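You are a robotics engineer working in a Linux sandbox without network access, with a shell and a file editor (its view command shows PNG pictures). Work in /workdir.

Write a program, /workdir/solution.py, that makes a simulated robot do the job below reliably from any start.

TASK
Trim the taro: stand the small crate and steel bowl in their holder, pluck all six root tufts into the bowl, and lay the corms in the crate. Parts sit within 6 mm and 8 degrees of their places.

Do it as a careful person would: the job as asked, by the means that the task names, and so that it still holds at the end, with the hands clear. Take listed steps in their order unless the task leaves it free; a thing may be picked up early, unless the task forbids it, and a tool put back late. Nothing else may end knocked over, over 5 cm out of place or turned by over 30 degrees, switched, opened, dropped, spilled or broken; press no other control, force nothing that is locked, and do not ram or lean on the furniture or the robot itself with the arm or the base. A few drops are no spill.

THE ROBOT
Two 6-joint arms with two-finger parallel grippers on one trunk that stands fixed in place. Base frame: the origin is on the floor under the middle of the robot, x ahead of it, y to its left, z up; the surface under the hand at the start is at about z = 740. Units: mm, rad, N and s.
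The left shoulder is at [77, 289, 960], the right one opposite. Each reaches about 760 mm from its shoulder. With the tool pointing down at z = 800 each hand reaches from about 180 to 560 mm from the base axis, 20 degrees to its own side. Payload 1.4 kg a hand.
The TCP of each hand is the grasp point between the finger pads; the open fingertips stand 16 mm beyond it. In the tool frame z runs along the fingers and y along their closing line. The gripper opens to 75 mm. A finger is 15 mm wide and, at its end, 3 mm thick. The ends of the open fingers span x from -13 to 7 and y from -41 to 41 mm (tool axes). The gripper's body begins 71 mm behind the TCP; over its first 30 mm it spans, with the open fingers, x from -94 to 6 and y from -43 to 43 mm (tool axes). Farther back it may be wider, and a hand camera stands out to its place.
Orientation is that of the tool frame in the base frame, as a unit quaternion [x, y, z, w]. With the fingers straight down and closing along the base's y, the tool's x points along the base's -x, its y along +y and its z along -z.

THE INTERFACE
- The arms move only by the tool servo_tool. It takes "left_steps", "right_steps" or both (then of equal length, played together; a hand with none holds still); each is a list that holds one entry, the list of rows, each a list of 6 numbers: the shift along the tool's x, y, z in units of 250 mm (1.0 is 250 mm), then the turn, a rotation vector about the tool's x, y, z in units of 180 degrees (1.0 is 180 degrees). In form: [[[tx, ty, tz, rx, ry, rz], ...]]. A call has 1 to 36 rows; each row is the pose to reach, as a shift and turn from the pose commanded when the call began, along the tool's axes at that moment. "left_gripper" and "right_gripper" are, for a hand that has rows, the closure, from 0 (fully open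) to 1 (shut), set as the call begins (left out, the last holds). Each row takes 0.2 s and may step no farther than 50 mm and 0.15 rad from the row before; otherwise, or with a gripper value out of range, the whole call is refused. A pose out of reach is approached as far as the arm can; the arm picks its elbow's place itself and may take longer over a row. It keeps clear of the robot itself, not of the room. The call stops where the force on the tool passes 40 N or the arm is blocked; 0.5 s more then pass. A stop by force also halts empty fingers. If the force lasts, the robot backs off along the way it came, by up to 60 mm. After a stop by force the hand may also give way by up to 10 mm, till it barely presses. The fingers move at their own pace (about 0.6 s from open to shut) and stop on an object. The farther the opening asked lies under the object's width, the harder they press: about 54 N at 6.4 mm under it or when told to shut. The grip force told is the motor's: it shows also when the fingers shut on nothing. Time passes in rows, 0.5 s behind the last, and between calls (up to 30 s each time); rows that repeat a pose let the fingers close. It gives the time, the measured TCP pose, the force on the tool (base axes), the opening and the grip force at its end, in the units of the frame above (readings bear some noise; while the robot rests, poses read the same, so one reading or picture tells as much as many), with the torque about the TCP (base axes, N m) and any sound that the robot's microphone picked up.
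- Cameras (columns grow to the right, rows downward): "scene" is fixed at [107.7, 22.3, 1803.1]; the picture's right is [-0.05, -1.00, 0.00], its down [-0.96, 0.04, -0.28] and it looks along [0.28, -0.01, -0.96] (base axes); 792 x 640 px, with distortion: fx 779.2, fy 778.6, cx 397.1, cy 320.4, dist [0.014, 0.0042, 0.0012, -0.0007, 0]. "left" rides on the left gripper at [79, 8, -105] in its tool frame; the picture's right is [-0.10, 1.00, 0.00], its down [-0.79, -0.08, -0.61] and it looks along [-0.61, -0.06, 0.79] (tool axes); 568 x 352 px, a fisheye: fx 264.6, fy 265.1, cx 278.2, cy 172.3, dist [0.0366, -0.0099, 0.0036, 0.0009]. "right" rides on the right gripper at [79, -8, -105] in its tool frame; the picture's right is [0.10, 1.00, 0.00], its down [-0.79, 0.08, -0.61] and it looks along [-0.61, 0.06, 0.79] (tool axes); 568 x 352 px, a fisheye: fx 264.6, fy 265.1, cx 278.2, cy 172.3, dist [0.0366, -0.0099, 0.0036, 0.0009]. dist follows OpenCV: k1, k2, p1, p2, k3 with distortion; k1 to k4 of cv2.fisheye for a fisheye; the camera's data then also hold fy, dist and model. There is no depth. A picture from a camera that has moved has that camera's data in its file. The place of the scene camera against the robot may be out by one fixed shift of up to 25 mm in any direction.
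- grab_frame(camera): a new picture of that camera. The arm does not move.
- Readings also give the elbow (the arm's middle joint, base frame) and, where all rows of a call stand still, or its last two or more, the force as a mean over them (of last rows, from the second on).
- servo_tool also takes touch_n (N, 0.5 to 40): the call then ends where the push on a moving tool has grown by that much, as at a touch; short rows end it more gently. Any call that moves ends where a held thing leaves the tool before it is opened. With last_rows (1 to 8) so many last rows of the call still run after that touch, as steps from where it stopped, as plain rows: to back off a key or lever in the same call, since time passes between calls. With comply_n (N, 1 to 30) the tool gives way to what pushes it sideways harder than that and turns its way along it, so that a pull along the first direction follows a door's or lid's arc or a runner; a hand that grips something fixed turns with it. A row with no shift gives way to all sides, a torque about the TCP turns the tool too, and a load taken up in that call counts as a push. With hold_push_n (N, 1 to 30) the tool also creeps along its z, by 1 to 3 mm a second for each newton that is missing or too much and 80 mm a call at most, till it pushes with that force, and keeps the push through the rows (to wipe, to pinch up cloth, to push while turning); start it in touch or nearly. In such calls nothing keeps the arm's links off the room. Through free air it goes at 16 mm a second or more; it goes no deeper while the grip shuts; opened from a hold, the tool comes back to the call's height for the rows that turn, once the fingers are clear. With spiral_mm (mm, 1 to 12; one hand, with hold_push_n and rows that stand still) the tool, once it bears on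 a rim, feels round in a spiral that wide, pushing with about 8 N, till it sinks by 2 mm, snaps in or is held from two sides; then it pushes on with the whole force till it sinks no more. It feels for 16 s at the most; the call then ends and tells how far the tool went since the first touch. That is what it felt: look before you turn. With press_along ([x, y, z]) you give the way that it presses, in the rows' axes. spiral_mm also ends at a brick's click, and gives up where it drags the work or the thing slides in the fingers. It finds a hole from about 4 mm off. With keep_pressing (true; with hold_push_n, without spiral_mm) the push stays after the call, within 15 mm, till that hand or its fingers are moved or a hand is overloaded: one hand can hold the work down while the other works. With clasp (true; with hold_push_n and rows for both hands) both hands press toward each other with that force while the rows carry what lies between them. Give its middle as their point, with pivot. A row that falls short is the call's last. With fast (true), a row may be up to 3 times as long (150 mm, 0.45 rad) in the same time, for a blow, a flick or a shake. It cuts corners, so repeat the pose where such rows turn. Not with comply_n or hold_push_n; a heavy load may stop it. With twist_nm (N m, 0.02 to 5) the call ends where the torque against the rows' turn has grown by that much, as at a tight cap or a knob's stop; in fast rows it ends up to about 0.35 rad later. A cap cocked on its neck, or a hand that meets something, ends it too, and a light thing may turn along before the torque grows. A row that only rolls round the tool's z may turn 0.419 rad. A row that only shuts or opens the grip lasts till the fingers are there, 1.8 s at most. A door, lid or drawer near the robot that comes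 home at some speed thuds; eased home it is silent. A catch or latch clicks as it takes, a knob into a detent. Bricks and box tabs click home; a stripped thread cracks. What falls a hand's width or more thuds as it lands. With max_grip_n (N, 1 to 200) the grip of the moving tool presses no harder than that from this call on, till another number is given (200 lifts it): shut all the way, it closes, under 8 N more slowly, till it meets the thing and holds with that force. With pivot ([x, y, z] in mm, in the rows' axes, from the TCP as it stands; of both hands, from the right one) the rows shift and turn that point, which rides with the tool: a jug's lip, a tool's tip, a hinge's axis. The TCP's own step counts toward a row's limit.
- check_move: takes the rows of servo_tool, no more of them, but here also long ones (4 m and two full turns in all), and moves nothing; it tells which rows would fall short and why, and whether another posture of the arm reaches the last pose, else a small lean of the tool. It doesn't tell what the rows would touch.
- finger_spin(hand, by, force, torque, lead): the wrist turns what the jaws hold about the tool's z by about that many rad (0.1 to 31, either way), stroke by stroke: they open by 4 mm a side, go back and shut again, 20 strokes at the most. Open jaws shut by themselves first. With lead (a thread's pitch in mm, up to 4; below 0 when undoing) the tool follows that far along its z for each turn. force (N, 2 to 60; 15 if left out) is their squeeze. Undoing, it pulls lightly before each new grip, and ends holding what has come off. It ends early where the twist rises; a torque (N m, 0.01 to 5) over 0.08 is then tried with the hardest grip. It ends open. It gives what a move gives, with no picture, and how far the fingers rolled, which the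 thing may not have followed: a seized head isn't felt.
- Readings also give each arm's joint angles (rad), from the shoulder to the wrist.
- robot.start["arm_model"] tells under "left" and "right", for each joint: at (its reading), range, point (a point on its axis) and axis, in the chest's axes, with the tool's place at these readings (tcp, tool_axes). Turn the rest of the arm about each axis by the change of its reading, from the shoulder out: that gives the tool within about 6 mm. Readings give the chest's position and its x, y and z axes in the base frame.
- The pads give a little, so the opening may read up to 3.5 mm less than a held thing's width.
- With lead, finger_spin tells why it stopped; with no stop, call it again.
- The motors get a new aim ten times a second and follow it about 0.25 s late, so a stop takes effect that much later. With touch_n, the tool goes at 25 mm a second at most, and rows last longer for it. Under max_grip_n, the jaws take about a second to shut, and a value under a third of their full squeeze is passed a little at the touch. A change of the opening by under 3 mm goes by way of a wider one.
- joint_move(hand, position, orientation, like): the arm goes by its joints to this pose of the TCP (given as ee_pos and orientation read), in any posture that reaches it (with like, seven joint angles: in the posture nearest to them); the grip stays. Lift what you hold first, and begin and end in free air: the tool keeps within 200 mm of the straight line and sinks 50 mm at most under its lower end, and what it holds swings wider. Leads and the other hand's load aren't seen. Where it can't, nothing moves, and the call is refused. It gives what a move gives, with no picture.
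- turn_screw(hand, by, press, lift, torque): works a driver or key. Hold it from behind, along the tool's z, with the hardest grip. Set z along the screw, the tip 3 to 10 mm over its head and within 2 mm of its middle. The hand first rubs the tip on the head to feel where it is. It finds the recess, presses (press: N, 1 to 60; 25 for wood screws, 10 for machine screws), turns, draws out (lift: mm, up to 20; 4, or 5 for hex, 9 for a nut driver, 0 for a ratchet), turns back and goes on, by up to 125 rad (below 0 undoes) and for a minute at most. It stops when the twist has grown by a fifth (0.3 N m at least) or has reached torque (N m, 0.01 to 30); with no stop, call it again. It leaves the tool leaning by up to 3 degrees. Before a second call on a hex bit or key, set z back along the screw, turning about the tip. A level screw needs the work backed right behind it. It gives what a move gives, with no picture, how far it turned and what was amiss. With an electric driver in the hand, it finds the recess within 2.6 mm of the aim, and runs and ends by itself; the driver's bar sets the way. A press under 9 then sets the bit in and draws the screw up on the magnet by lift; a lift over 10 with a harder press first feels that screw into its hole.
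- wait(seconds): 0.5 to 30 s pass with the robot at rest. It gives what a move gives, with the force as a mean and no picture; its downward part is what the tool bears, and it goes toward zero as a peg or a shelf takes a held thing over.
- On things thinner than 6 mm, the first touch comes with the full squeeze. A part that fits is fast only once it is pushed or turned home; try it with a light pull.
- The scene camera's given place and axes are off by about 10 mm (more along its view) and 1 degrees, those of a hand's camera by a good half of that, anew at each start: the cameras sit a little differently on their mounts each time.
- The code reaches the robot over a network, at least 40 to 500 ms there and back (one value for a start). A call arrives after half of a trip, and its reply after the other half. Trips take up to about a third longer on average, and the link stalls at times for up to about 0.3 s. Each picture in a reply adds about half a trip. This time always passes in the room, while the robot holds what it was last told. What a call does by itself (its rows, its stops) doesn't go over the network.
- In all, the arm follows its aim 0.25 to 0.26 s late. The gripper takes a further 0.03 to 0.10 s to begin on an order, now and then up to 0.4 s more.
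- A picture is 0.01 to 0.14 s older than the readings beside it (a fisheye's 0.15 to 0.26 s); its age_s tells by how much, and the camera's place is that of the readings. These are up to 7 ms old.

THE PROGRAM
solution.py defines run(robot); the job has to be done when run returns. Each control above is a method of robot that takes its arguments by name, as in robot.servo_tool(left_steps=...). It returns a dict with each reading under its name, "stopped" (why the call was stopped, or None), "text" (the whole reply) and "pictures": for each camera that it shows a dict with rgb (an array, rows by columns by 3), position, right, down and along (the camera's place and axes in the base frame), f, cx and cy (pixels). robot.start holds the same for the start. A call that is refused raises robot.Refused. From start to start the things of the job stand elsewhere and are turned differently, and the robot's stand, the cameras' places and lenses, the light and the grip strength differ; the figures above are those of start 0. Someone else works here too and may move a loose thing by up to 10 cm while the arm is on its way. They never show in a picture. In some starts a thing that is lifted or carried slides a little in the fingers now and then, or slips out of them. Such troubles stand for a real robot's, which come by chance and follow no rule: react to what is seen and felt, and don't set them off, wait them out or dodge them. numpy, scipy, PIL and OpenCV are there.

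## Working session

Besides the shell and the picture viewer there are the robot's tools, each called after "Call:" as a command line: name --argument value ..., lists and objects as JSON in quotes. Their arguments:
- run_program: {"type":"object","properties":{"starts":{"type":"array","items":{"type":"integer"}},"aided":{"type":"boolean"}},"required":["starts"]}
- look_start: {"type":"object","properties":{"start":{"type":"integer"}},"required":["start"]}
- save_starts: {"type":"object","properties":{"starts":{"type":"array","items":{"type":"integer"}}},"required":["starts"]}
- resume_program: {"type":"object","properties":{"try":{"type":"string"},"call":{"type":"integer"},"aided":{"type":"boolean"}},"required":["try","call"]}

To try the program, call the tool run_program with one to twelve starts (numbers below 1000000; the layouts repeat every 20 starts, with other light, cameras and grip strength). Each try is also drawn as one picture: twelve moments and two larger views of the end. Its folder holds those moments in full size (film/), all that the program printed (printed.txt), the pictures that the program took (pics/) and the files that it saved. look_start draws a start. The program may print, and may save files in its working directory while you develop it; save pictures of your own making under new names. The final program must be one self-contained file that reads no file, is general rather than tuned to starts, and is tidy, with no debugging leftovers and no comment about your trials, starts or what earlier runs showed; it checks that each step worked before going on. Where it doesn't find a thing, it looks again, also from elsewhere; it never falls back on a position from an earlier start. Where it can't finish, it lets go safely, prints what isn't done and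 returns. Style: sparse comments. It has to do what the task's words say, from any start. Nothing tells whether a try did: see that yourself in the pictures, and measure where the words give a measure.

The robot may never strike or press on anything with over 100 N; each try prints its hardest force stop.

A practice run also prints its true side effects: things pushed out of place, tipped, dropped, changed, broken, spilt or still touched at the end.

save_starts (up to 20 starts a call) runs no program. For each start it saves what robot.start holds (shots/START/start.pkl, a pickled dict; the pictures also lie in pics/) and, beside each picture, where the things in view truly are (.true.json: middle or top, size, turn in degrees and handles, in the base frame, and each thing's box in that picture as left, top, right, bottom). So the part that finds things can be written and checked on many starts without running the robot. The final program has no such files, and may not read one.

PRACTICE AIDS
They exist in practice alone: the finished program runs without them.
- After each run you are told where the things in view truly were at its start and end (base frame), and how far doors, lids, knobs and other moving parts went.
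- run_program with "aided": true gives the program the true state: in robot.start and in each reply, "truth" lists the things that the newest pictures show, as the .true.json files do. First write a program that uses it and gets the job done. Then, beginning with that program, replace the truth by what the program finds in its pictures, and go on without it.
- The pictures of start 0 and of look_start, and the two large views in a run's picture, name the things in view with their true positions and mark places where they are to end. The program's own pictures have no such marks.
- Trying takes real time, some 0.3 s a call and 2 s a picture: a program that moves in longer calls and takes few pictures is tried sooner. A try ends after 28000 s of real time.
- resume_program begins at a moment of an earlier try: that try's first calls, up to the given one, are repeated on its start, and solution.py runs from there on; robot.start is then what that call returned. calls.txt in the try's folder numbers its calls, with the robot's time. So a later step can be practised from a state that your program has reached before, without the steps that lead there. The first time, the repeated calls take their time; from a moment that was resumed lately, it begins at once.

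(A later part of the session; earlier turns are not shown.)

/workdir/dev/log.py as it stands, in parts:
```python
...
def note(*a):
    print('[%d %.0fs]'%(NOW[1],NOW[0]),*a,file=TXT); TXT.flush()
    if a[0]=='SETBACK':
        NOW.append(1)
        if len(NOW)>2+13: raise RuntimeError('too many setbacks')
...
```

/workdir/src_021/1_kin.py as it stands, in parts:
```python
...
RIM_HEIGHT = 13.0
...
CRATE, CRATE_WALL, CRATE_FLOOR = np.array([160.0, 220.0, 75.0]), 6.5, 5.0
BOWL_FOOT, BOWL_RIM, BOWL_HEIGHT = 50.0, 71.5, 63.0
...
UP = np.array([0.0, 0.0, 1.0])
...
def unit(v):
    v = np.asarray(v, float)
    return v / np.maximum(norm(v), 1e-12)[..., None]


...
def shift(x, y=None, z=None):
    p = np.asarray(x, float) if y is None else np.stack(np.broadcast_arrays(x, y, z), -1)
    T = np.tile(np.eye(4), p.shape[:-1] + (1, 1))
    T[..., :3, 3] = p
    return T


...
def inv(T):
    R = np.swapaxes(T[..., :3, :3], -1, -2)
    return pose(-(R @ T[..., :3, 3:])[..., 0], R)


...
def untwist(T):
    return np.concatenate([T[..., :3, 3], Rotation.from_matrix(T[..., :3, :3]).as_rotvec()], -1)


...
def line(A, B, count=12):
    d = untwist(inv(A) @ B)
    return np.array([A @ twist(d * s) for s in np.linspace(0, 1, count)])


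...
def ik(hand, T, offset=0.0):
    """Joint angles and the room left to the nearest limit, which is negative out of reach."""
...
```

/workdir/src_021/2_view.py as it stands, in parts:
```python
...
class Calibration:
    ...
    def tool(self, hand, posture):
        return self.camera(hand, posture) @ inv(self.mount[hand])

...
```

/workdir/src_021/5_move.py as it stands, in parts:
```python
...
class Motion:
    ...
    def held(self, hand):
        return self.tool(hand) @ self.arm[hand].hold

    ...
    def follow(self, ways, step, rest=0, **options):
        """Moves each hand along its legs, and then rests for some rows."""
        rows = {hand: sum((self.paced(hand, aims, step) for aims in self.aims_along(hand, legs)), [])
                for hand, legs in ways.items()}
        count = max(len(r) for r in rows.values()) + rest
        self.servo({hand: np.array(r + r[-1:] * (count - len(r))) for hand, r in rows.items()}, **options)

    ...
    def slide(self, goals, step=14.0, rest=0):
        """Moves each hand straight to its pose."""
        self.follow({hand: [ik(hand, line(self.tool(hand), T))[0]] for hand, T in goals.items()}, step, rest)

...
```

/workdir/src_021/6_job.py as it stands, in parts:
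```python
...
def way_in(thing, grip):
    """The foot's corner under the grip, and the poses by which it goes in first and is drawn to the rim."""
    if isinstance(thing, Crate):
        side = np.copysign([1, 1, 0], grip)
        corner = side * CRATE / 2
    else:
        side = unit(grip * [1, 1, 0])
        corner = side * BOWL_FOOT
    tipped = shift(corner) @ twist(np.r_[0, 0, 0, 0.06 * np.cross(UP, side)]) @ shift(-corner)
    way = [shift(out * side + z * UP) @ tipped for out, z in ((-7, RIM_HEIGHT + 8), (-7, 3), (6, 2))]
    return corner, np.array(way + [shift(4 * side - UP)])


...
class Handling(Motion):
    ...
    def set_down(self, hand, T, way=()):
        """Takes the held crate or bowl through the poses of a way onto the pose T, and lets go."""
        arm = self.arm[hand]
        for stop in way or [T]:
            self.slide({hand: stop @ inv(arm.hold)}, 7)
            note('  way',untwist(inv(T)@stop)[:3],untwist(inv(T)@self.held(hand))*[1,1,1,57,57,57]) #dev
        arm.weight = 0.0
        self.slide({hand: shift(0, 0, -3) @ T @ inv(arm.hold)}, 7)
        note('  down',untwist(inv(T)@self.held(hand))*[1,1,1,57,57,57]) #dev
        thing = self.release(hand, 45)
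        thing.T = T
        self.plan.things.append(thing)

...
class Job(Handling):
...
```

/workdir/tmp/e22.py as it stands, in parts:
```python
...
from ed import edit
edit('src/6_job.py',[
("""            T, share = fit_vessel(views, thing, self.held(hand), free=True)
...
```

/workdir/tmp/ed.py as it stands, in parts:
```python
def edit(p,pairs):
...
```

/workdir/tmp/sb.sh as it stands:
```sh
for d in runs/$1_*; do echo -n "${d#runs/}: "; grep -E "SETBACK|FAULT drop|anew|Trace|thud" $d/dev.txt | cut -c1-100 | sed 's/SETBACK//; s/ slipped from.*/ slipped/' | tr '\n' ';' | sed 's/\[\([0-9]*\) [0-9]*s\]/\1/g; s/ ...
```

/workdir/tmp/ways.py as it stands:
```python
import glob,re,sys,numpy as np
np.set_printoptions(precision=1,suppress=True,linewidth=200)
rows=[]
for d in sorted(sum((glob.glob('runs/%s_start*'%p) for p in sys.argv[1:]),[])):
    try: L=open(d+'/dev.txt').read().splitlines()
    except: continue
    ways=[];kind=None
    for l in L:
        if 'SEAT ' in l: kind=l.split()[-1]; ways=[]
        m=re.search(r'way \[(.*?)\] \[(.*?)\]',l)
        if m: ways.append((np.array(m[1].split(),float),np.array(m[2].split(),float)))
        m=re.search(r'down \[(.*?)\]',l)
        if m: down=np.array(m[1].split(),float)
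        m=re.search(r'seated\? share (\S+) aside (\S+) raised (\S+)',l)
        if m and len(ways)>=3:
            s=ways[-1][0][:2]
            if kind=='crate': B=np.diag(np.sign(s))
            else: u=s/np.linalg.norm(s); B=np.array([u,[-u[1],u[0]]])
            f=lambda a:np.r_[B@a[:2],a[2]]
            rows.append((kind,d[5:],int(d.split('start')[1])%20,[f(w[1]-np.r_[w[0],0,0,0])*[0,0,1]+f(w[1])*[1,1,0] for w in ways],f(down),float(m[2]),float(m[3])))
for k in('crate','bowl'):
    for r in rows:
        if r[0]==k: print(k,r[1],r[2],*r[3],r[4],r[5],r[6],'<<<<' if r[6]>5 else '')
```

```bash
cd /workdir && cat > tmp/e23.py <<'E'
import sys; sys.path.insert(0,'tmp')
from ed import edit
edit('src/6_job.py',[
("""        side = np.copysign([1, 1, 0], grip)
        corner = side * CRATE / 2
    else:
        side = unit(grip * [1, 1, 0])
        corner = side * BOWL_FOOT
""","""        side, play = np.copysign([1, 1, 0], grip), 3
        corner = side * CRATE / 2
    else:
        side, play = unit(grip * [1, 1, 0]), 1
        corner = side * BOWL_FOOT
"""),
("""((-7, RIM_HEIGHT + 8), (-7, 3), (6, 2))]
    return corner, np.array(way + [shift(4 * side - UP)])""","""((-7, RIM_HEIGHT + 8), (-7, 3), (play + 4, 2))]
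    return corner, np.array(way + [shift((play + 3) * side - UP)])"""),
("""        for stop in way or [T]:
            self.slide({hand: stop @ inv(arm.hold)}, 7)
            note('  way',untwist(inv(T)@stop)[:3],untwist(inv(T)@self.held(hand))*[1,1,1,57,57,57]) #dev
""","""        stops = [self.tool(hand)] + [stop @ inv(arm.hold) for stop in way or [T]]
        self.follow({hand: [ik(hand, line(a, b))[0] for a, b in zip(stops, stops[1:])]}, 7)
        note('  way',untwist(inv(T)@(way or [T])[-1])[:3],untwist(inv(T)@self.held(hand))*[1,1,1,57,57,57]) #dev
"""),
])
E
python tmp/e23.py && cat > dev/seatonly.py <<'E'
_next=Job.next_step
def _seat_only(self):
    if len(self.seated)==2: raise KeyboardInterrupt
    return _next(self)
Job.next_step=_seat_only
_work=Job.work
def _work2(self):
    try: _work(self)
    except KeyboardInterrupt: pass
Job.work=_work2
E
cat build.py; cat dev/log.py | head -80; sed -i 's/len(ways)>=3/len(ways)>=1/' tmp/ways.py
```

```text
"""python build.py [dev file ...]: joins src/*.py into solution.py; with dev files, appends them."""
import sys,glob
parts=[open(f).read() for f in sorted(glob.glob('/workdir/src/[1-9]_*.py'))]
text=''.join(parts)
if len(sys.argv)==1:
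    text=''.join(l for l in text.splitlines(True) if not l.rstrip().endswith('#dev'))
else:
    text+=''.join('\n\n'+open(f).read() for f in sys.argv[1:])
compile(text,'solution.py','exec')
open('/workdir/solution.py','w').write(text)
print(len(text.splitlines()),'lines')
import pickle, time, traceback
np.set_printoptions(precision=2,suppress=True,linewidth=200)
LOG=[]; VIEWS=[]; TXT=open('dev.txt','w'); NOW=[0.0,0]; TRUTH={}
def note(*a):
    print('[%d %.0fs]'%(NOW[1],NOW[0]),*a,file=TXT); TXT.flush()
    if a[0]=='SETBACK':
        NOW.append(1)
        if len(NOW)>2+13: raise RuntimeError('too many setbacks')
class Proxy:
    def __init__(s,robot):
        s._r=robot; s.start=robot.start; s.Refused=robot.Refused; s.last=robot.start
    def __getattr__(s,name):
        f=getattr(s._r,name)
        def call(**kw):
            rep=f(**kw); NOW[1]+=1
            if 'time' in rep: NOW[0]=rep['time']; s.last=rep
            if rep.get('truth'): TRUTH['now']=rep['truth']
            LOG.append((name,kw,{k:v for k,v in rep.items() if k not in('pictures','text')}))
            if rep.get('stopped') or any('out of reach' in k for k in rep): note('STOP',rep['text'][:300])
            for k in rep:
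                if 'sound' in k or 'hear' in k: note('SOUND',k,rep[k])
            return rep
        return call
keep=('hand','posture','gap','f','c','k','T','beside','call','truth','tool')
class Light:
    def __init__(s,v): vars(s).update({k:getattr(v,k) for k in keep}); s.clear=v.clear>.5
_snap=Motion.snap
def snap(self,hand,*a,**k):
    v=_snap(self,hand,*a,**k); v.call=NOW[1]; v.truth=LOG[-1][2].get('truth'); v.tool=self.tool(hand); VIEWS.append(v)
    if len(VIEWS)>40: VIEWS[-40]=Light(VIEWS[-40])
    return v
Motion.snap=snap
def dump(job):
    pickle.dump({'log':LOG,'start':{k:v for k,v in job.robot.start.items() if k!='pictures'},'cal':{k:v for k,v in vars(job.cal).items()},
      'views':[dict({k:getattr(v,k) for k in keep},clear=np.packbits(v.clear>.5)) for v in VIEWS]},open('log.pkl','wb'))

def gauge(job):
    c=[t['centre'] for t in job.robot.start.get('truth') or [] if t['name']=='taro corm' and t['size'][0]==65]
    return job.cal.holder()@inv(shift(c[0][0]+170,c[0][1]-42,740)) if c else None
def check(job,thing,view):
    W=gauge(job)
    if W is None or not view.truth: return
    def err(name,p):
        ts=[t for t in view.truth if t['name']==name]
        if not ts: return 'unseen'
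        t=min(ts,key=lambda t:norm(apply(W,t['centre'])-p)); return '%s yaw %.0f tilt %s'%((p-apply(W,t['centre'])).round(1),np.degrees(wrap(heading(thing.T)-heading(W)-np.radians(t['yaw']+90*(thing.name=='crate')),np.pi)),t['tilt'])
    name,z={'crate':('small crate',37.5),'bowl':('steel bowl',31.5),'corm':('taro corm',0),'tuft':('root tuft',0)}[thing.name]
    note('    truth err',thing.name,err(name,apply(thing.T,[0,0,z])),*(['tuft',err('root tuft',apply(thing.T,thing.tuft))] if getattr(thing,'tuft',None) is not None else []))
_settle=Motion.settle
def settle(self,hand,T,*a,**k):
    n=NOW[1]; e0=norm((self.tool(hand)-T)[:3,3]); e=_settle(self,hand,T,*a,**k); note('    settle %.1f -> %.1f in %d'%(e0,e,NOW[1]-n)); return e
Motion.settle=settle
def run(robot):
    job=Job(Proxy(robot))
    import builtins; out=builtins.print
    globals()['print']=lambda *a,**k: None if a and a[0]=='Setback:' else out(*a,**k)
    try:
        job.work(); job.finish(); print("; ".join(job.left_to_do()) or "Done.")
    except Exception: note(traceback.format_exc()); print(traceback.format_exc()[-500:])
    finally: dump(job)
```

```bash
cd /workdir && python build.py dev/log.py dev/seatonly.py
```

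```text
2170 lines
```

Call:
run_program --starts '[310,57,317,324,319,328,325,330]' --aided true

```text
start 310: the program ran to its end; ended at 281 s after 104 calls; force stops 0; side effects: none; picture: runs/022_start310/film.png
truly, at the start (base frame, mm): small crate middle [657.0, 372.0, 777.0], turned -84.0 degrees; steel bowl middle [627.0, -356.0, 771.0], turned -158.0 degrees; taro corm middle [519.0, 198.0, 761.0], turned -15.0 degrees; root tuft middle [520.0, 209.0, 796.0], turned -15.0 degrees; taro corm middle [427.0, 54.0, 760.0], turned 15.0 degrees; root tuft middle [429.0, 43.0, 791.0], turned 15.0 degrees; taro corm middle [450.0, -28.0, 759.0], turned 2.0 degrees; root tuft middle [449.0, -27.0, 793.0], turned 2.0 degrees; taro corm middle [491.0, -109.0, 758.0], turned -9.0 degrees; root tuft middle [482.0, -119.0, 786.0], turned -9.0 degrees; taro corm middle [437.0, -396.0, 760.0], turned 148.0 degrees; root tuft middle [442.0, -394.0, 794.0], turned 148.0 degrees; taro corm middle [435.0, -225.0, 759.0], turned 45.0 degrees; root tuft middle [424.0, -215.0, 789.0], turned 45.0 degrees
truly, at the end (base frame, mm): small crate middle [620.0, 11.0, 781.0], turned -90.0 degrees; steel bowl middle [619.0, -195.0, 775.0], turned -152.0 degrees; taro corm middle [519.0, 198.0, 761.0], turned -15.0 degrees; root tuft middle [520.0, 209.0, 796.0], turned -15.0 degrees; taro corm middle [427.0, 54.0, 760.0], turned 15.0 degrees; root tuft middle [429.0, 43.0, 791.0], turned 15.0 degrees; taro corm middle [450.0, -28.0, 759.0], turned 2.0 degrees; root tuft middle [449.0, -27.0, 793.0], turned 2.0 degrees; taro corm middle [491.0, -109.0, 758.0], turned -9.0 degrees; root tuft middle [482.0, -119.0, 786.0], turned -9.0 degrees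; taro corm middle [437.0, -396.0, 760.0], turned 148.0 degrees; root tuft middle [442.0, -394.0, 794.0], turned 148.0 degrees; taro corm middle [435.0, -225.0, 759.0], turned 45.0 degrees; root tuft middle [424.0, -215.0, 789.0], turned 45.0 degrees
0 tufts are seen in the bowl; 0 corms are seen in the crate

start 57: the program ran to its end; ended at 261 s after 103 calls; force stops 0; side effects: none; picture: runs/022_start57/film.png
truly, at the start (base frame, mm): small crate middle [668.0, 341.0, 777.0], turned -180.0 degrees; steel bowl middle [562.0, -443.0, 771.0], turned -164.0 degrees; taro corm middle [422.0, 152.0, 761.0], turned -40.0 degrees; root tuft middle [428.0, 161.0, 796.0], turned -40.0 degrees; taro corm middle [427.0, 54.0, 760.0], turned 15.0 degrees; root tuft middle [429.0, 43.0, 791.0], turned 15.0 degrees; taro corm middle [450.0, -28.0, 759.0], turned 2.0 degrees; root tuft middle [449.0, -27.0, 793.0], turned 2.0 degrees; taro corm middle [458.0, -198.0, 758.0], turned 0.0 degrees; root tuft middle [451.0, -210.0, 786.0], turned 0.0 degrees; taro corm middle [554.0, -291.0, 760.0], turned 15.0 degrees; root tuft middle [552.0, -299.0, 793.0], turned 15.0 degrees; taro corm middle [414.0, -318.0, 759.0], turned 5.0 degrees; root tuft middle [413.0, -304.0, 789.0], turned 5.0 degrees
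truly, at the end (base frame, mm): small crate middle [618.0, 11.0, 781.0], turned 90.0 degrees; steel bowl middle [618.0, -195.0, 775.0], turned -137.0 degrees; taro corm middle [422.0, 152.0, 761.0], turned -40.0 degrees; root tuft middle [428.0, 161.0, 796.0], turned -40.0 degrees; taro corm middle [427.0, 54.0, 760.0], turned 15.0 degrees; root tuft middle [429.0, 43.0, 791.0], turned 15.0 degrees; taro corm middle [450.0, -28.0, 759.0], turned 2.0 degrees; root tuft middle [449.0, -27.0, 793.0], turned 2.0 degrees; taro corm middle [458.0, -198.0, 758.0], turned 0.0 degrees; root tuft middle [451.0, -210.0, 786.0], turned 0.0 degrees; taro corm middle [554.0, -291.0, 760.0], turned 15.0 degrees; root tuft middle [552.0, -299.0, 793.0], turned 15.0 degrees; taro corm middle [414.0, -318.0, 759.0], turned 5.0 degrees; root tuft middle [413.0, -304.0, 789.0], turned 5.0 degrees
0 tufts are seen in the bowl; 0 corms are seen in the crate

start 317: the program ran to its end; ended at 275 s after 101 calls; force stops 0; side effects: none; picture: runs/022_start317/film.png
truly, at the start (base frame, mm): small crate middle [668.0, 341.0, 777.0], turned -180.0 degrees; steel bowl middle [562.0, -443.0, 771.0], turned -164.0 degrees; taro corm middle [422.0, 152.0, 761.0], turned -40.0 degrees; root tuft middle [428.0, 161.0, 796.0], turned -40.0 degrees; taro corm middle [427.0, 54.0, 760.0], turned 15.0 degrees; root tuft middle [429.0, 43.0, 791.0], turned 15.0 degrees; taro corm middle [450.0, -28.0, 759.0], turned 2.0 degrees; root tuft middle [449.0, -27.0, 793.0], turned 2.0 degrees; taro corm middle [458.0, -198.0, 758.0], turned 0.0 degrees; root tuft middle [451.0, -210.0, 786.0], turned 0.0 degrees; taro corm middle [554.0, -291.0, 760.0], turned 15.0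 degrees; root tuft middle [552.0, -299.0, 793.0], turned 15.0 degrees; taro corm middle [414.0, -318.0, 759.0], turned 5.0 degrees; root tuft middle [413.0, -304.0, 789.0], turned 5.0 degrees
truly, at the end (base frame, mm): small crate middle [621.0, 7.0, 781.0], turned 90.0 degrees; steel bowl middle [619.0, -195.0, 775.0], turned -129.0 degrees; taro corm middle [422.0, 152.0, 761.0], turned -40.0 degrees; root tuft middle [428.0, 161.0, 796.0], turned -40.0 degrees; taro corm middle [427.0, 54.0, 760.0], turned 15.0 degrees; root tuft middle [429.0, 43.0, 791.0], turned 15.0 degrees; taro corm middle [450.0, -28.0, 759.0], turned 2.0 degrees; root tuft middle [449.0, -27.0, 793.0], turned 2.0 degrees; taro corm middle [458.0, -198.0, 758.0], turned 0.0 degrees; root tuft middle [451.0, -210.0, 786.0], turned 0.0 degrees; taro corm middle [554.0, -291.0, 760.0], turned 15.0 degrees; root tuft middle [552.0, -299.0, 793.0], turned 15.0 degrees; taro corm middle [414.0, -318.0, 759.0], turned 5.0 degrees; root tuft middle [413.0, -304.0, 789.0], turned 5.0 degrees
0 tufts are seen in the bowl; 0 corms are seen in the crate

start 324: the program ran to its end; ended at 289 s after 105 calls; force stops 0; side effects: none; picture: runs/022_start324/film.png
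truly, at the start (base frame, mm): small crate middle [657.0, 242.0, 777.0], turned -16.0 degrees; steel bowl middle [570.0, -384.0, 771.0], turned 79.0 degrees; taro corm middle [477.0, 135.0, 761.0], turned -17.0 degrees; root tuft middle [479.0, 145.0, 796.0], turned -17.0 degrees; taro corm middle [427.0, 4.0, 760.0], turned 15.0 degrees; root tuft middle [429.0, -7.0, 791.0], turned 15.0 degrees; taro corm middle [450.0, -78.0, 759.0], turned 2.0 degrees; root tuft middle [449.0, -77.0, 793.0], turned 2.0 degrees; taro corm middle [469.0, -165.0, 758.0], turned -19.0 degrees; root tuft middle [459.0, -174.0, 786.0], turned -19.0 degrees; taro corm middle [480.0, -241.0, 760.0], turned 4.0 degrees; root tuft middle [476.0, -246.0, 794.0], turned 4.0 degrees; taro corm middle [427.0, -359.0, 759.0], turned 37.0 degrees; root tuft middle [419.0, -348.0, 789.0], turned 37.0 degrees
truly, at the end (base frame, mm): small crate middle [618.0, -43.0, 781.0], turned -90.0 degrees; steel bowl middle [619.0, -246.0, 775.0], turned 96.0 degrees; taro corm middle [477.0, 135.0, 761.0], turned -17.0 degrees; root tuft middle [479.0, 145.0, 796.0], turned -17.0 degrees; taro corm middle [427.0, 4.0, 760.0], turned 15.0 degrees; root tuft middle [429.0, -7.0, 791.0], turned 15.0 degrees; taro corm middle [450.0, -78.0, 759.0], turned 2.0 degrees; root tuft middle [449.0, -77.0, 793.0], turned 2.0 degrees; taro corm middle [469.0, -165.0, 758.0], turned -19.0 degrees; root tuft middle [459.0, -174.0, 786.0], turned -19.0 degrees; taro corm middle [480.0, -241.0, 760.0], turned 4.0 degrees; root tuft middle [476.0, -246.0, 794.0], turned 4.0 degrees; taro corm middle [427.0, -359.0, 759.0], turned 37.0 degrees; root tuft middle [419.0, -348.0, 789.0], turned 37.0 degrees
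0 tufts are seen in the bowl; 0 corms are seen in the crate

start 319: the program ran to its end; ended at 326 s after 119 calls; force stops 0; side effects: none; picture: runs/022_start319/film.png
truly, at the start (base frame, mm): small crate middle [715.0, 248.0, 777.0], turned 67.0 degrees; steel bowl middle [543.0, -499.0, 771.0], turned -140.0 degrees; taro corm middle [447.0, 138.0, 761.0], turned 6.0 degrees; root tuft middle [445.0, 149.0, 796.0], turned 6.0 degrees; taro corm middle [427.0, 4.0, 760.0], turned 15.0 degrees; root tuft middle [429.0, -7.0, 791.0], turned 15.0 degrees; taro corm middle [450.0, -78.0, 759.0], turned 2.0 degrees; root tuft middle [449.0, -77.0, 793.0], turned 2.0 degrees; taro corm middle [482.0, -225.0, 758.0], turned -38.0 degrees; root tuft middle [469.0, -230.0, 786.0], turned -38.0 degrees; taro corm middle [386.0, -432.0, 760.0], turned -23.0 degrees; root tuft middle [381.0, -435.0, 794.0], turned -23.0 degrees; taro corm middle [441.0, -323.0, 759.0], turned -12.0 degrees; root tuft middle [444.0, -309.0, 789.0], turned -12.0 degrees
truly, at the end (base frame, mm): small crate middle [620.0, -39.0, 781.0], turned 90.0 degrees; steel bowl middle [618.0, -245.0, 775.0], turned -105.0 degrees; taro corm middle [447.0, 138.0, 761.0], turned 6.0 degrees; root tuft middle [445.0, 149.0, 796.0], turned 6.0 degrees; taro corm middle [427.0, 4.0, 760.0], turned 15.0 degrees; root tuft middle [429.0, -7.0, 791.0], turned 15.0 degrees; taro corm middle [450.0, -78.0, 759.0], turned 2.0 degrees; root tuft middle [449.0, -77.0, 793.0], turned 2.0 degrees; taro corm middle [482.0, -225.0, 758.0], turned -38.0 degrees; root tuft middle [469.0, -230.0, 786.0], turned -38.0 degrees; taro corm middle [386.0, -432.0, 760.0], turned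 -23.0 degrees; root tuft middle [381.0, -435.0, 794.0], turned -23.0 degrees; taro corm middle [441.0, -323.0, 759.0], turned -12.0 degrees; root tuft middle [444.0, -309.0, 789.0], turned -12.0 degrees
0 tufts are seen in the bowl; 0 corms are seen in the crate

start 328: the program ran to its end; ended at 263 s after 102 calls; force stops 0; side effects: none; picture: runs/022_start328/film.png
truly, at the start (base frame, mm): small crate middle [585.0, 366.0, 777.0], turned 47.0 degrees; steel bowl middle [753.0, -477.0, 771.0], turned 50.0 degrees; taro corm middle [519.0, 164.0, 761.0], turned 27.0 degrees; root tuft middle [513.0, 173.0, 796.0], turned 27.0 degrees; taro corm middle [427.0, 54.0, 760.0], turned 15.0 degrees; root tuft middle [429.0, 43.0, 791.0], turned 15.0 degrees; taro corm middle [450.0, -28.0, 759.0], turned 2.0 degrees; root tuft middle [449.0, -27.0, 793.0], turned 2.0 degrees; taro corm middle [454.0, -218.0, 758.0], turned -8.0 degrees; root tuft middle [446.0, -229.0, 786.0], turned -8.0 degrees; taro corm middle [536.0, -338.0, 760.0], turned -108.0 degrees; root tuft middle [533.0, -333.0, 794.0], turned -108.0 degrees; taro corm middle [433.0, -315.0, 759.0], turned 19.0 degrees; root tuft middle [428.0, -302.0, 789.0], turned 19.0 degrees
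truly, at the end (base frame, mm): small crate middle [620.0, 7.0, 781.0], turned -90.0 degrees; steel bowl middle [620.0, -195.0, 775.0], turned 49.0 degrees; taro corm middle [519.0, 164.0, 761.0], turned 27.0 degrees; root tuft middle [513.0, 173.0, 796.0], turned 27.0 degrees; taro corm middle [427.0, 54.0, 760.0], turned 15.0 degrees; root tuft middle [429.0, 43.0, 791.0], turned 15.0 degrees; taro corm middle [450.0, -28.0, 759.0], turned 2.0 degrees; root tuft middle [449.0, -27.0, 793.0], turned 2.0 degrees; taro corm middle [454.0, -218.0, 758.0], turned -8.0 degrees; root tuft middle [446.0, -229.0, 786.0], turned -8.0 degrees; taro corm middle [536.0, -338.0, 760.0], turned -108.0 degrees; root tuft middle [533.0, -333.0, 794.0], turned -108.0 degrees; taro corm middle [433.0, -315.0, 759.0], turned 19.0 degrees; root tuft middle [428.0, -302.0, 789.0], turned 19.0 degrees
0 tufts are seen in the bowl; 0 corms are seen in the crate

start 325: the program ran to its end; ended at 252 s after 104 calls; force stops 0; side effects: none; picture: runs/022_start325/film.png
truly, at the start (base frame, mm): small crate middle [523.0, 374.0, 777.0], turned -19.0 degrees; steel bowl middle [612.0, -462.0, 771.0], turned -48.0 degrees; taro corm middle [410.0, 151.0, 761.0], turned -20.0 degrees; root tuft middle [413.0, 161.0, 796.0], turned -20.0 degrees; taro corm middle [427.0, 54.0, 760.0], turned 15.0 degrees; root tuft middle [429.0, 43.0, 791.0], turned 15.0 degrees; taro corm middle [450.0, -28.0, 759.0], turned 2.0 degrees; root tuft middle [449.0, -27.0, 793.0], turned 2.0 degrees; taro corm middle [413.0, -101.0, 758.0], turned -13.0 degrees; root tuft middle [404.0, -111.0, 786.0], turned -13.0 degrees; taro corm middle [396.0, -189.0, 760.0], turned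 79.0 degrees; root tuft middle [399.0, -194.0, 794.0], turned 79.0 degrees; taro corm middle [421.0, -273.0, 759.0], turned 4.0 degrees; root tuft middle [420.0, -258.0, 789.0], turned 4.0 degrees
truly, at the end (base frame, mm): small crate middle [618.0, 7.0, 781.0], turned -90.0 degrees; steel bowl middle [620.0, -195.0, 775.0], turned -23.0 degrees; taro corm middle [410.0, 151.0, 761.0], turned -20.0 degrees; root tuft middle [413.0, 161.0, 796.0], turned -20.0 degrees; taro corm middle [427.0, 54.0, 760.0], turned 15.0 degrees; root tuft middle [429.0, 43.0, 791.0], turned 15.0 degrees; taro corm middle [450.0, -28.0, 759.0], turned 2.0 degrees; root tuft middle [449.0, -27.0, 793.0], turned 2.0 degrees; taro corm middle [413.0, -101.0, 758.0], turned -13.0 degrees; root tuft middle [404.0, -111.0, 786.0], turned -13.0 degrees; taro corm middle [396.0, -189.0, 760.0], turned 79.0 degrees; root tuft middle [399.0, -194.0, 794.0], turned 79.0 degrees; taro corm middle [421.0, -273.0, 759.0], turned 4.0 degrees; root tuft middle [420.0, -258.0, 789.0], turned 4.0 degrees
0 tufts are seen in the bowl; 0 corms are seen in the crate

start 330: the program ran to its end; ended at 270 s after 105 calls; force stops 0; side effects: none; picture: runs/022_start330/film.png
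truly, at the start (base frame, mm): small crate middle [657.0, 372.0, 777.0], turned -83.0 degrees; steel bowl middle [627.0, -356.0, 771.0], turned -158.0 degrees; taro corm middle [519.0, 199.0, 761.0], turned -15.0 degrees; root tuft middle [520.0, 209.0, 796.0], turned -15.0 degrees; taro corm middle [427.0, 54.0, 760.0], turned 15.0 degrees; root tuft middle [429.0, 43.0, 791.0], turned 15.0 degrees; taro corm middle [450.0, -28.0, 759.0], turned 2.0 degrees; root tuft middle [449.0, -27.0, 793.0], turned 2.0 degrees; taro corm middle [491.0, -109.0, 758.0], turned -9.0 degrees; root tuft middle [482.0, -119.0, 786.0], turned -9.0 degrees; taro corm middle [437.0, -396.0, 760.0], turned 148.0 degrees; root tuft middle [443.0, -394.0, 794.0], turned 148.0 degrees; taro corm middle [435.0, -225.0, 759.0], turned 45.0 degrees; root tuft middle [424.0, -214.0, 789.0], turned 45.0 degrees
truly, at the end (base frame, mm): small crate middle [618.0, 11.0, 781.0], turned -90.0 degrees; steel bowl middle [619.0, -195.0, 775.0], turned -150.0 degrees; taro corm middle [519.0, 199.0, 761.0], turned -15.0 degrees; root tuft middle [520.0, 209.0, 796.0], turned -15.0 degrees; taro corm middle [427.0, 54.0, 760.0], turned 15.0 degrees; root tuft middle [429.0, 43.0, 791.0], turned 15.0 degrees; taro corm middle [450.0, -28.0, 759.0], turned 2.0 degrees; root tuft middle [449.0, -27.0, 793.0], turned 2.0 degrees; taro corm middle [491.0, -109.0, 758.0], turned -9.0 degrees; root tuft middle [482.0, -119.0, 786.0], turned -9.0 degrees; taro corm middle [437.0, -396.0, 760.0], turned 148.0 degrees; root tuft middle [443.0, -394.0, 794.0], turned 148.0 degrees; taro corm middle [435.0, -225.0, 759.0], turned 45.0 degrees; root tuft middle [424.0, -214.0, 789.0], turned 45.0 degrees
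0 tufts are seen in the bowl; 0 corms are seen in the crate
```

```bash
cd /workdir; bash tmp/sb.sh 022; python tmp/ways.py 022; python build.py; python tmp/lint.py; cp -r src src_022
```

```text
022_start310: 
022_start317: 
022_start319: 
022_start324: 
022_start325: 
022_start328: 
022_start330: 
022_start57: 
crate 022_start310 10 [1.8 3.8 4.2] [-1.8  1.7 -1.9] 1.3 -0.1 
crate 022_start317 17 [0.5 0.7 4.4] [-1.9 -0.4  0.1] 3.2 -0.2 
crate 022_start319 19 [2.6 3.2 6.3] [-1.7  1.8 -0.2] 1.8 0.5 
crate 022_start324 4 [1.1 2.4 4.4] [ 1.   1.9 -1. ] 3.7 0.0 
crate 022_start325 5 [1.3 0.2 2.9] [ 1.4  2.5 -1.4] 3.5 -0.6 
crate 022_start328 8 [2.1 3.5 4.7] [-1.   1.4  0.6] 3.4 0.0 
crate 022_start330 10 [2.6 1.8 4.1] [-0.6  0.5 -1.2] 0.8 -0.1 
crate 022_start57 17 [0.2 4.8 5.9] [ 0.1  3.2 -2.5] 1.0 -0.6 
bowl 022_start310 10 [ 1.  -0.1  3. ] [ 0.4 -1.2 -0.5] 0.9 0.7 
bowl 022_start317 17 [ 1.  -0.5  3.3] [-1.4  0.4 -0.1] 0.1 -0.1 
bowl 022_start319 19 [0.2 1.2 4.4] [-0.2  1.4 -1.1] 1.1 0.7 
bowl 022_start324 4 [-0.2 -0.9  3.5] [-1.4  0.1 -0.3] 0.2 0.9 
bowl 022_start325 5 [ 1.8 -2.2  3.2] [ 1.6 -0.8  2.4] 0.5 0.5 
bowl 022_start328 8 [2.1 0.3 1.2] [ 0.5 -0.2 -1.3] 0.3 -0.0 
bowl 022_start330 10 [ 2.3 -1.3  2.9] [ 0.7 -1.   0.2] 0.3 1.2 
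bowl 022_start57 17 [ 0.5 -0.5  2.1] [0.6 1.3 0.3] 0.8 1.1 
2064 lines
unused top ['run']
stored only set()
undefined top x
undefined top y
0 lines over 120 []
```

Call:
run_program --starts '[400,401,402,403,404,405,406,407]'

```text
start 400: the program ran to its end; ended at 1076 s after 407 calls; force stops 0; side effects: none; picture: runs/023_start400/film.png
truly, at the start (base frame, mm): small crate middle [506.0, 299.0, 777.0], turned -102.0 degrees; steel bowl middle [521.0, -358.0, 771.0], turned 123.0 degrees; taro corm middle [332.0, 169.0, 761.0], turned -31.0 degrees; root tuft middle [337.0, 179.0, 796.0], turned -31.0 degrees; taro corm middle [327.0, 54.0, 760.0], turned 15.0 degrees; root tuft middle [329.0, 43.0, 791.0], turned 15.0 degrees; taro corm middle [350.0, -28.0, 759.0], turned 2.0 degrees; root tuft middle [349.0, -27.0, 793.0], turned 2.0 degrees; taro corm middle [349.0, -110.0, 758.0], turned 5.0 degrees; root tuft middle [343.0, -122.0, 786.0], turned 5.0 degrees; taro corm middle [305.0, -191.0, 760.0], turned -175.0 degrees; root tuft middle [308.0, -187.0, 794.0], turned -175.0 degrees; taro corm middle [340.0, -282.0, 759.0], turned 47.0 degrees; root tuft middle [329.0, -273.0, 789.0], turned 47.0 degrees
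truly, at the end (base frame, mm): small crate middle [516.0, 7.0, 781.0], turned -90.0 degrees; steel bowl middle [519.0, -195.0, 775.0], turned 135.0 degrees; taro corm middle [542.0, -59.0, 769.0], turned -95.0 degrees; root tuft middle [483.0, -195.0, 761.0], turned -96.0 degrees; taro corm middle [492.0, -58.0, 769.0], turned -38.0 degrees; root tuft middle [515.0, -231.0, 760.0], turned -85.0 degrees; taro corm middle [499.0, 69.0, 769.0], turned -115.0 degrees; root tuft middle [553.0, -180.0, 761.0], turned 43.0 degrees; taro corm middle [492.0, 6.0, 768.0], turned -1.0 degrees; root tuft middle [517.0, -174.0, 760.0], turned -8.0 degrees; taro corm middle [558.0, 65.0, 769.0], turned 107.0 degrees; root tuft middle [553.0, -213.0, 760.0], turned 132.0 degrees; taro corm middle [545.0, 5.0, 768.0], turned 114.0 degrees; root tuft middle [531.0, -196.0, 764.0], turned 64.0 degrees
Done.

start 401: the program ran to its end; ended at 1090 s after 413 calls; force stops 0; side effects: none; picture: runs/023_start401/film.png
truly, at the start (base frame, mm): small crate middle [526.0, 324.0, 777.0], turned 93.0 degrees; steel bowl middle [644.0, -346.0, 771.0], turned -33.0 degrees; taro corm middle [404.0, 132.0, 761.0], turned -3.0 degrees; root tuft middle [403.0, 143.0, 796.0], turned -3.0 degrees; taro corm middle [377.0, 54.0, 760.0], turned 15.0 degrees; root tuft middle [379.0, 43.0, 791.0], turned 15.0 degrees; taro corm middle [400.0, -28.0, 759.0], turned 2.0 degrees; root tuft middle [399.0, -27.0, 793.0], turned 2.0 degrees; taro corm middle [403.0, -161.0, 758.0], turned -61.0 degrees; root tuft middle [389.0, -161.0, 786.0], turned -61.0 degrees; taro corm middle [388.0, -414.0, 760.0], turned 40.0 degrees; root tuft middle [388.0, -420.0, 794.0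], turned 40.0 degrees; taro corm middle [431.0, -320.0, 759.0], turned -3.0 degrees; root tuft middle [432.0, -306.0, 789.0], turned -3.0 degrees
truly, at the end (base frame, mm): small crate middle [570.0, 10.0, 781.0], turned 90.0 degrees; steel bowl middle [570.0, -195.0, 775.0], turned -24.0 degrees; taro corm middle [550.0, 7.0, 769.0], turned 159.0 degrees; root tuft middle [556.0, -178.0, 760.0], turned -16.0 degrees; taro corm middle [543.0, 78.0, 769.0], turned -155.0 degrees; root tuft middle [567.0, -202.0, 760.0], turned -58.0 degrees; taro corm middle [541.0, -65.0, 769.0], turned 146.0 degrees; root tuft middle [608.0, -194.0, 761.0], turned -16.0 degrees; taro corm middle [601.0, 9.0, 768.0], turned -43.0 degrees; root tuft middle [585.0, -183.0, 760.0], turned -5.0 degrees; taro corm middle [606.0, 78.0, 769.0], turned 92.0 degrees; root tuft middle [540.0, -210.0, 759.0], turned 113.0 degrees; taro corm middle [608.0, -51.0, 768.0], turned 88.0 degrees; root tuft middle [585.0, -222.0, 761.0], turned -65.0 degrees
Done.

start 402: the program ran to its end; ended at 1011 s after 401 calls; force stops 0; side effects: none; picture: runs/023_start402/film.png
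truly, at the start (base frame, mm): small crate middle [545.0, 363.0, 777.0], turned -12.0 degrees; steel bowl middle [480.0, -404.0, 771.0], turned 130.0 degrees; taro corm middle [320.0, 213.0, 761.0], turned -30.0 degrees; root tuft middle [324.0, 223.0, 796.0], turned -30.0 degrees; taro corm middle [327.0, 104.0, 760.0], turned 15.0 degrees; root tuft middle [329.0, 93.0, 791.0], turned 15.0 degrees; taro corm middle [350.0, 22.0, 759.0], turned 2.0 degrees; root tuft middle [349.0, 23.0, 793.0], turned 2.0 degrees; taro corm middle [391.0, -65.0, 758.0], turned -10.0 degrees; root tuft middle [382.0, -76.0, 786.0], turned -10.0 degrees; taro corm middle [339.0, -136.0, 760.0], turned -4.0 degrees; root tuft middle [335.0, -140.0, 794.0], turned -4.0 degrees; taro corm middle [366.0, -230.0, 759.0], turned 6.0 degrees; root tuft middle [365.0, -215.0, 789.0], turned 6.0 degrees
truly, at the end (base frame, mm): small crate middle [516.0, 57.0, 781.0], turned -90.0 degrees; steel bowl middle [518.0, -145.0, 775.0], turned 178.0 degrees; taro corm middle [544.0, -11.0, 769.0], turned 116.0 degrees; root tuft middle [486.0, -159.0, 761.0], turned -156.0 degrees; taro corm middle [480.0, 51.0, 769.0], turned 81.0 degrees; root tuft middle [504.0, -118.0, 760.0], turned 13.0 degrees; taro corm middle [493.0, 125.0, 769.0], turned -106.0 degrees; root tuft middle [534.0, -114.0, 761.0], turned 63.0 degrees; taro corm middle [549.0, 119.0, 769.0], turned -97.0 degrees; root tuft middle [543.0, -142.0, 760.0], turned -154.0 degrees; taro corm middle [486.0, -14.0, 769.0], turned 159.0 degrees; root tuft middle [508.0, -142.0, 759.0], turned -61.0 degrees; taro corm middle [543.0, 57.0, 768.0], turned 113.0 degrees; root tuft middle [536.0, -176.0, 761.0], turned -54.0 degrees
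Done.

start 403: the program ran to its end; ended at 961 s after 391 calls; force stops 0; side effects: none; picture: runs/023_start403/film.png
truly, at the start (base frame, mm): small crate middle [521.0, 341.0, 777.0], turned 100.0 degrees; steel bowl middle [466.0, -490.0, 771.0], turned 109.0 degrees; taro corm middle [329.0, 210.0, 761.0], turned -23.0 degrees; root tuft middle [332.0, 221.0, 796.0], turned -23.0 degrees; taro corm middle [277.0, 54.0, 760.0], turned 15.0 degrees; root tuft middle [279.0, 43.0, 791.0], turned 15.0 degrees; taro corm middle [300.0, -28.0, 759.0], turned 2.0 degrees; root tuft middle [299.0, -27.0, 793.0], turned 2.0 degrees; taro corm middle [333.0, -138.0, 758.0], turned 2.0 degrees; root tuft middle [326.0, -150.0, 786.0], turned 2.0 degrees; taro corm middle [380.0, -310.0, 760.0], turned 15.0 degrees; root tuft middle [378.0, -316.0, 794.0], turned 15.0 degrees; taro corm middle [278.0, -304.0, 759.0], turned 9.0 degrees; root tuft middle [275.0, -290.0, 789.0], turned 9.0 degrees; leaflet middle [732.0, 12.0, 873.0], turned -90.0 degrees
truly, at the end (base frame, mm): small crate middle [470.0, 7.0, 781.0], turned 90.0 degrees; steel bowl middle [470.0, -195.0, 775.0], turned 148.0 degrees; taro corm middle [434.0, 10.0, 769.0], turned -100.0 degrees; root tuft middle [453.0, -214.0, 760.0], turned -75.0 degrees; taro corm middle [435.0, 73.0, 769.0], turned -74.0 degrees; root tuft middle [483.0, -220.0, 760.0], turned -69.0 degrees; taro corm middle [437.0, -63.0, 768.0], turned 91.0 degrees; root tuft middle [486.0, -169.0, 761.0], turned 78.0 degrees; taro corm middle [499.0, -53.0, 769.0], turned 68.0 degrees; root tuft middle [468.0, -188.0, 760.0], turned -78.0 degrees; taro corm middle [498.0, 5.0, 769.0], turned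 -79.0 degrees; root tuft middle [433.0, -194.0, 759.0], turned -91.0 degrees; taro corm middle [499.0, 72.0, 768.0], turned 96.0 degrees; root tuft middle [507.0, -193.0, 761.0], turned -10.0 degrees
Done.

start 404: the program ran to its end; ended at 1004 s after 392 calls; force stops 0; side effects: none; picture: runs/023_start404/film.png
truly, at the start (base frame, mm): small crate middle [657.0, 242.0, 777.0], turned -16.0 degrees; steel bowl middle [570.0, -384.0, 771.0], turned 79.0 degrees; taro corm middle [477.0, 135.0, 761.0], turned -17.0 degrees; root tuft middle [479.0, 145.0, 796.0], turned -17.0 degrees; taro corm middle [427.0, 4.0, 760.0], turned 15.0 degrees; root tuft middle [429.0, -7.0, 791.0], turned 15.0 degrees; taro corm middle [450.0, -78.0, 759.0], turned 2.0 degrees; root tuft middle [449.0, -77.0, 793.0], turned 2.0 degrees; taro corm middle [469.0, -165.0, 758.0], turned -19.0 degrees; root tuft middle [459.0, -174.0, 786.0], turned -19.0 degrees; taro corm middle [480.0, -241.0, 760.0], turned 4.0 degrees; root tuft middle [476.0, -246.0, 794.0], turned 4.0 degrees; taro corm middle [427.0, -359.0, 759.0], turned 37.0 degrees; root tuft middle [419.0, -348.0, 789.0], turned 37.0 degrees
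truly, at the end (base frame, mm): small crate middle [617.0, -38.0, 781.0], turned -90.0 degrees; steel bowl middle [618.0, -246.0, 775.0], turned 97.0 degrees; taro corm middle [582.0, -93.0, 769.0], turned 170.0 degrees; root tuft middle [603.0, -243.0, 760.0], turned -41.0 degrees; taro corm middle [589.0, -37.0, 769.0], turned 7.0 degrees; root tuft middle [652.0, -261.0, 760.0], turned -40.0 degrees; taro corm middle [655.0, -106.0, 769.0], turned 52.0 degrees; root tuft middle [627.0, -228.0, 760.0], turned -54.0 degrees; taro corm middle [591.0, 22.0, 768.0], turned 19.0 degrees; root tuft middle [622.0, -271.0, 760.0], turned 67.0 degrees; taro corm middle [654.0, -37.0, 769.0], turned -97.0 degrees; root tuft middle [652.0, -235.0, 763.0], turned 3.0 degrees; taro corm middle [660.0, 23.0, 768.0], turned 131.0 degrees; root tuft middle [589.0, -272.0, 763.0], turned 31.0 degrees
Done.

start 405: the program ran to its end; ended at 1050 s after 403 calls; force stops 0; side effects: none; picture: runs/023_start405/film.png
truly, at the start (base frame, mm): small crate middle [523.0, 374.0, 777.0], turned -19.0 degrees; steel bowl middle [612.0, -461.0, 771.0], turned -48.0 degrees; taro corm middle [410.0, 151.0, 761.0], turned -20.0 degrees; root tuft middle [413.0, 161.0, 796.0], turned -20.0 degrees; taro corm middle [427.0, 54.0, 760.0], turned 15.0 degrees; root tuft middle [429.0, 43.0, 791.0], turned 15.0 degrees; taro corm middle [450.0, -28.0, 759.0], turned 2.0 degrees; root tuft middle [449.0, -27.0, 793.0], turned 2.0 degrees; taro corm middle [413.0, -101.0, 758.0], turned -13.0 degrees; root tuft middle [404.0, -111.0, 786.0], turned -13.0 degrees; taro corm middle [396.0, -189.0, 760.0], turned 79.0 degrees; root tuft middle [399.0, -194.0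, 794.0], turned 79.0 degrees; taro corm middle [421.0, -273.0, 759.0], turned 4.0 degrees; root tuft middle [420.0, -258.0, 789.0], turned 4.0 degrees
truly, at the end (base frame, mm): small crate middle [616.0, 13.0, 781.0], turned -90.0 degrees; steel bowl middle [619.0, -195.0, 775.0], turned -24.0 degrees; taro corm middle [602.0, 14.0, 769.0], turned 177.0 degrees; root tuft middle [639.0, -192.0, 761.0], turned -2.0 degrees; taro corm middle [593.0, 75.0, 769.0], turned -167.0 degrees; root tuft middle [607.0, -174.0, 760.0], turned -8.0 degrees; taro corm middle [576.0, -63.0, 769.0], turned -39.0 degrees; root tuft middle [652.0, -213.0, 761.0], turned -47.0 degrees; taro corm middle [654.0, 76.0, 768.0], turned -73.0 degrees; root tuft middle [623.0, -222.0, 760.0], turned 18.0 degrees; taro corm middle [655.0, 6.0, 769.0], turned -74.0 degrees; root tuft middle [609.0, -202.0, 763.0], turned 3.0 degrees; taro corm middle [642.0, -52.0, 768.0], turned -111.0 degrees; root tuft middle [644.0, -167.0, 761.0], turned 132.0 degrees
Done.

start 406: the program ran to its end; ended at 1040 s after 416 calls; force stops 0; side effects: none; picture: runs/023_start406/film.png
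truly, at the start (base frame, mm): small crate middle [503.0, 250.0, 777.0], turned 114.0 degrees; steel bowl middle [532.0, -476.0, 771.0], turned 113.0 degrees; taro corm middle [390.0, 65.0, 761.0], turned -3.0 degrees; root tuft middle [389.0, 76.0, 796.0], turned -3.0 degrees; taro corm middle [327.0, -46.0, 760.0], turned 15.0 degrees; root tuft middle [329.0, -57.0, 791.0], turned 15.0 degrees; taro corm middle [350.0, -128.0, 759.0], turned 2.0 degrees; root tuft middle [349.0, -127.0, 793.0], turned 2.0 degrees; taro corm middle [309.0, -235.0, 758.0], turned -34.0 degrees; root tuft middle [296.0, -241.0, 786.0], turned -34.0 degrees; taro corm middle [406.0, -287.0, 761.0], turned -7.0 degrees; root tuft middle [401.0, -291.0, 794.0], turned -7.0 degrees; taro corm middle [334.0, -378.0, 759.0], turned -13.0 degrees; root tuft middle [337.0, -364.0, 789.0], turned -13.0 degrees
truly, at the end (base frame, mm): small crate middle [518.0, -88.0, 781.0], turned 90.0 degrees; steel bowl middle [520.0, -296.0, 775.0], turned 135.0 degrees; taro corm middle [546.0, -19.0, 770.0], turned 61.0 degrees; root tuft middle [491.0, -297.0, 761.0], turned -13.0 degrees; taro corm middle [477.0, -157.0, 769.0], turned -5.0 degrees; root tuft middle [556.0, -292.0, 760.0], turned -6.0 degrees; taro corm middle [548.0, -155.0, 768.0], turned 81.0 degrees; root tuft middle [521.0, -259.0, 761.0], turned 92.0 degrees; taro corm middle [495.0, -23.0, 768.0], turned -120.0 degrees; root tuft middle [512.0, -310.0, 759.0], turned 146.0 degrees; taro corm middle [493.0, -94.0, 769.0], turned 11.0 degrees; root tuft middle [535.0, -321.0, 760.0], turned -57.0 degrees; taro corm middle [551.0, -89.0, 768.0], turned -106.0 degrees; root tuft middle [533.0, -280.0, 761.0], turned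 45.0 degrees
Setback: the crate is not where it was
Setback: the tuft came off before the corm was held
Done.

start 407: the program ran to its end; ended at 980 s after 399 calls; force stops 0; side effects: none; picture: runs/023_start407/film.png
truly, at the start (base frame, mm): small crate middle [522.0, 288.0, 777.0], turned -137.0 degrees; steel bowl middle [536.0, -518.0, 771.0], turned 172.0 degrees; taro corm middle [432.0, 96.0, 761.0], turned -24.0 degrees; root tuft middle [436.0, 107.0, 796.0], turned -24.0 degrees; taro corm middle [377.0, 4.0, 760.0], turned 15.0 degrees; root tuft middle [379.0, -7.0, 791.0], turned 15.0 degrees; taro corm middle [400.0, -78.0, 759.0], turned 2.0 degrees; root tuft middle [399.0, -77.0, 793.0], turned 2.0 degrees; taro corm middle [368.0, -163.0, 758.0], turned -25.0 degrees; root tuft middle [356.0, -170.0, 786.0], turned -25.0 degrees; taro corm middle [593.0, -357.0, 760.0], turned -54.0 degrees; root tuft middle [587.0, -357.0, 794.0], turned -54.0 degrees; taro corm middle [484.0, -351.0, 759.0], turned 28.0 degrees; root tuft middle [477.0, -338.0, 789.0], turned 28.0 degrees
truly, at the end (base frame, mm): small crate middle [566.0, -40.0, 781.0], turned 90.0 degrees; steel bowl middle [569.0, -246.0, 775.0], turned -162.0 degrees; taro corm middle [538.0, -94.0, 769.0], turned 169.0 degrees; root tuft middle [567.0, -223.0, 760.0], turned -133.0 degrees; taro corm middle [540.0, -39.0, 769.0], turned 3.0 degrees; root tuft middle [599.0, -262.0, 760.0], turned -29.0 degrees; taro corm middle [598.0, -105.0, 769.0], turned 70.0 degrees; root tuft middle [571.0, -278.0, 761.0], turned -77.0 degrees; taro corm middle [546.0, 26.0, 768.0], turned -136.0 degrees; root tuft middle [549.0, -241.0, 760.0], turned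 -12.0 degrees; taro corm middle [598.0, -42.0, 769.0], turned -67.0 degrees; root tuft middle [542.0, -270.0, 759.0], turned -13.0 degrees; taro corm middle [603.0, 21.0, 768.0], turned 109.0 degrees; root tuft middle [598.0, -234.0, 761.0], turned 67.0 degrees
Done.
```

```bash
cd /workdir && cp solution.py sol_clean_023.py && python build.py && cmp solution.py sol_clean_023.py && cmp solution.py runs/023_start400/solution.py && echo same; cat runs/023_start406/printed.txt; ls runs/023_start406/pics | grep png | tr '\n' ' ' | cut -c1-2500; echo; sed -n 1,3p runs/023_start406/calls.txt
```

```text
2064 lines
same
Setback: the crate is not where it was
Setback: the tuft came off before the corm was held
Done.
000_left.png 000_right.png 000_scene.png 005_left.png 008_left.png 010_left.png 013_right.png 015_right.png 018_right.png 021_left.png 023_left.png 026_left.png 029_left.png 031_left.png 034_left.png 038_right.png 040_right.png 043_right.png 046_right.png 048_right.png 051_right.png 055_left.png 057_left.png 062_left.png 065_left.png 067_left.png 069_right.png 072_right.png 074_right.png 077_left.png 079_left.png 087_right.png 088_left.png 094_right.png 098_left.png 101_left.png 104_right.png 107_right.png 109_right.png 112_right.png 119_left.png 120_right.png 125_left.png 130_right.png 132_right.png 136_left.png 138_left.png 142_right.png 144_right.png 151_left.png 167_left.png 171_right.png 173_right.png 176_right.png 187_left.png 189_left.png 191_left.png 193_right.png 195_right.png 197_right.png 200_left.png 203_right.png 207_left.png 209_left.png 212_right.png 215_right.png 223_left.png 238_left.png 242_right.png 244_right.png 247_right.png 254_left.png 269_left.png 274_right.png 276_right.png 278_right.png 286_left.png 300_left.png 304_right.png 306_right.png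 308_right.png 317_left.png 331_left.png 335_right.png 337_right.png 339_right.png 353_right.png 355_right.png 357_right.png 370_right.png 372_right.png 374_right.png 389_right.png 393_left.png 395_left.png 410_left.png 413_right.png 415_right.png 427_right.png 430_right.png 432_right.png 444_right.png 448_left.png 450_left.png 452_left.png 454_right.png 456_right.png 459_right.png 461_left.png 464_right.png 

1 2.5 s servo_tool
2 5.5 s servo_tool
3 9.4 s servo_tool
```

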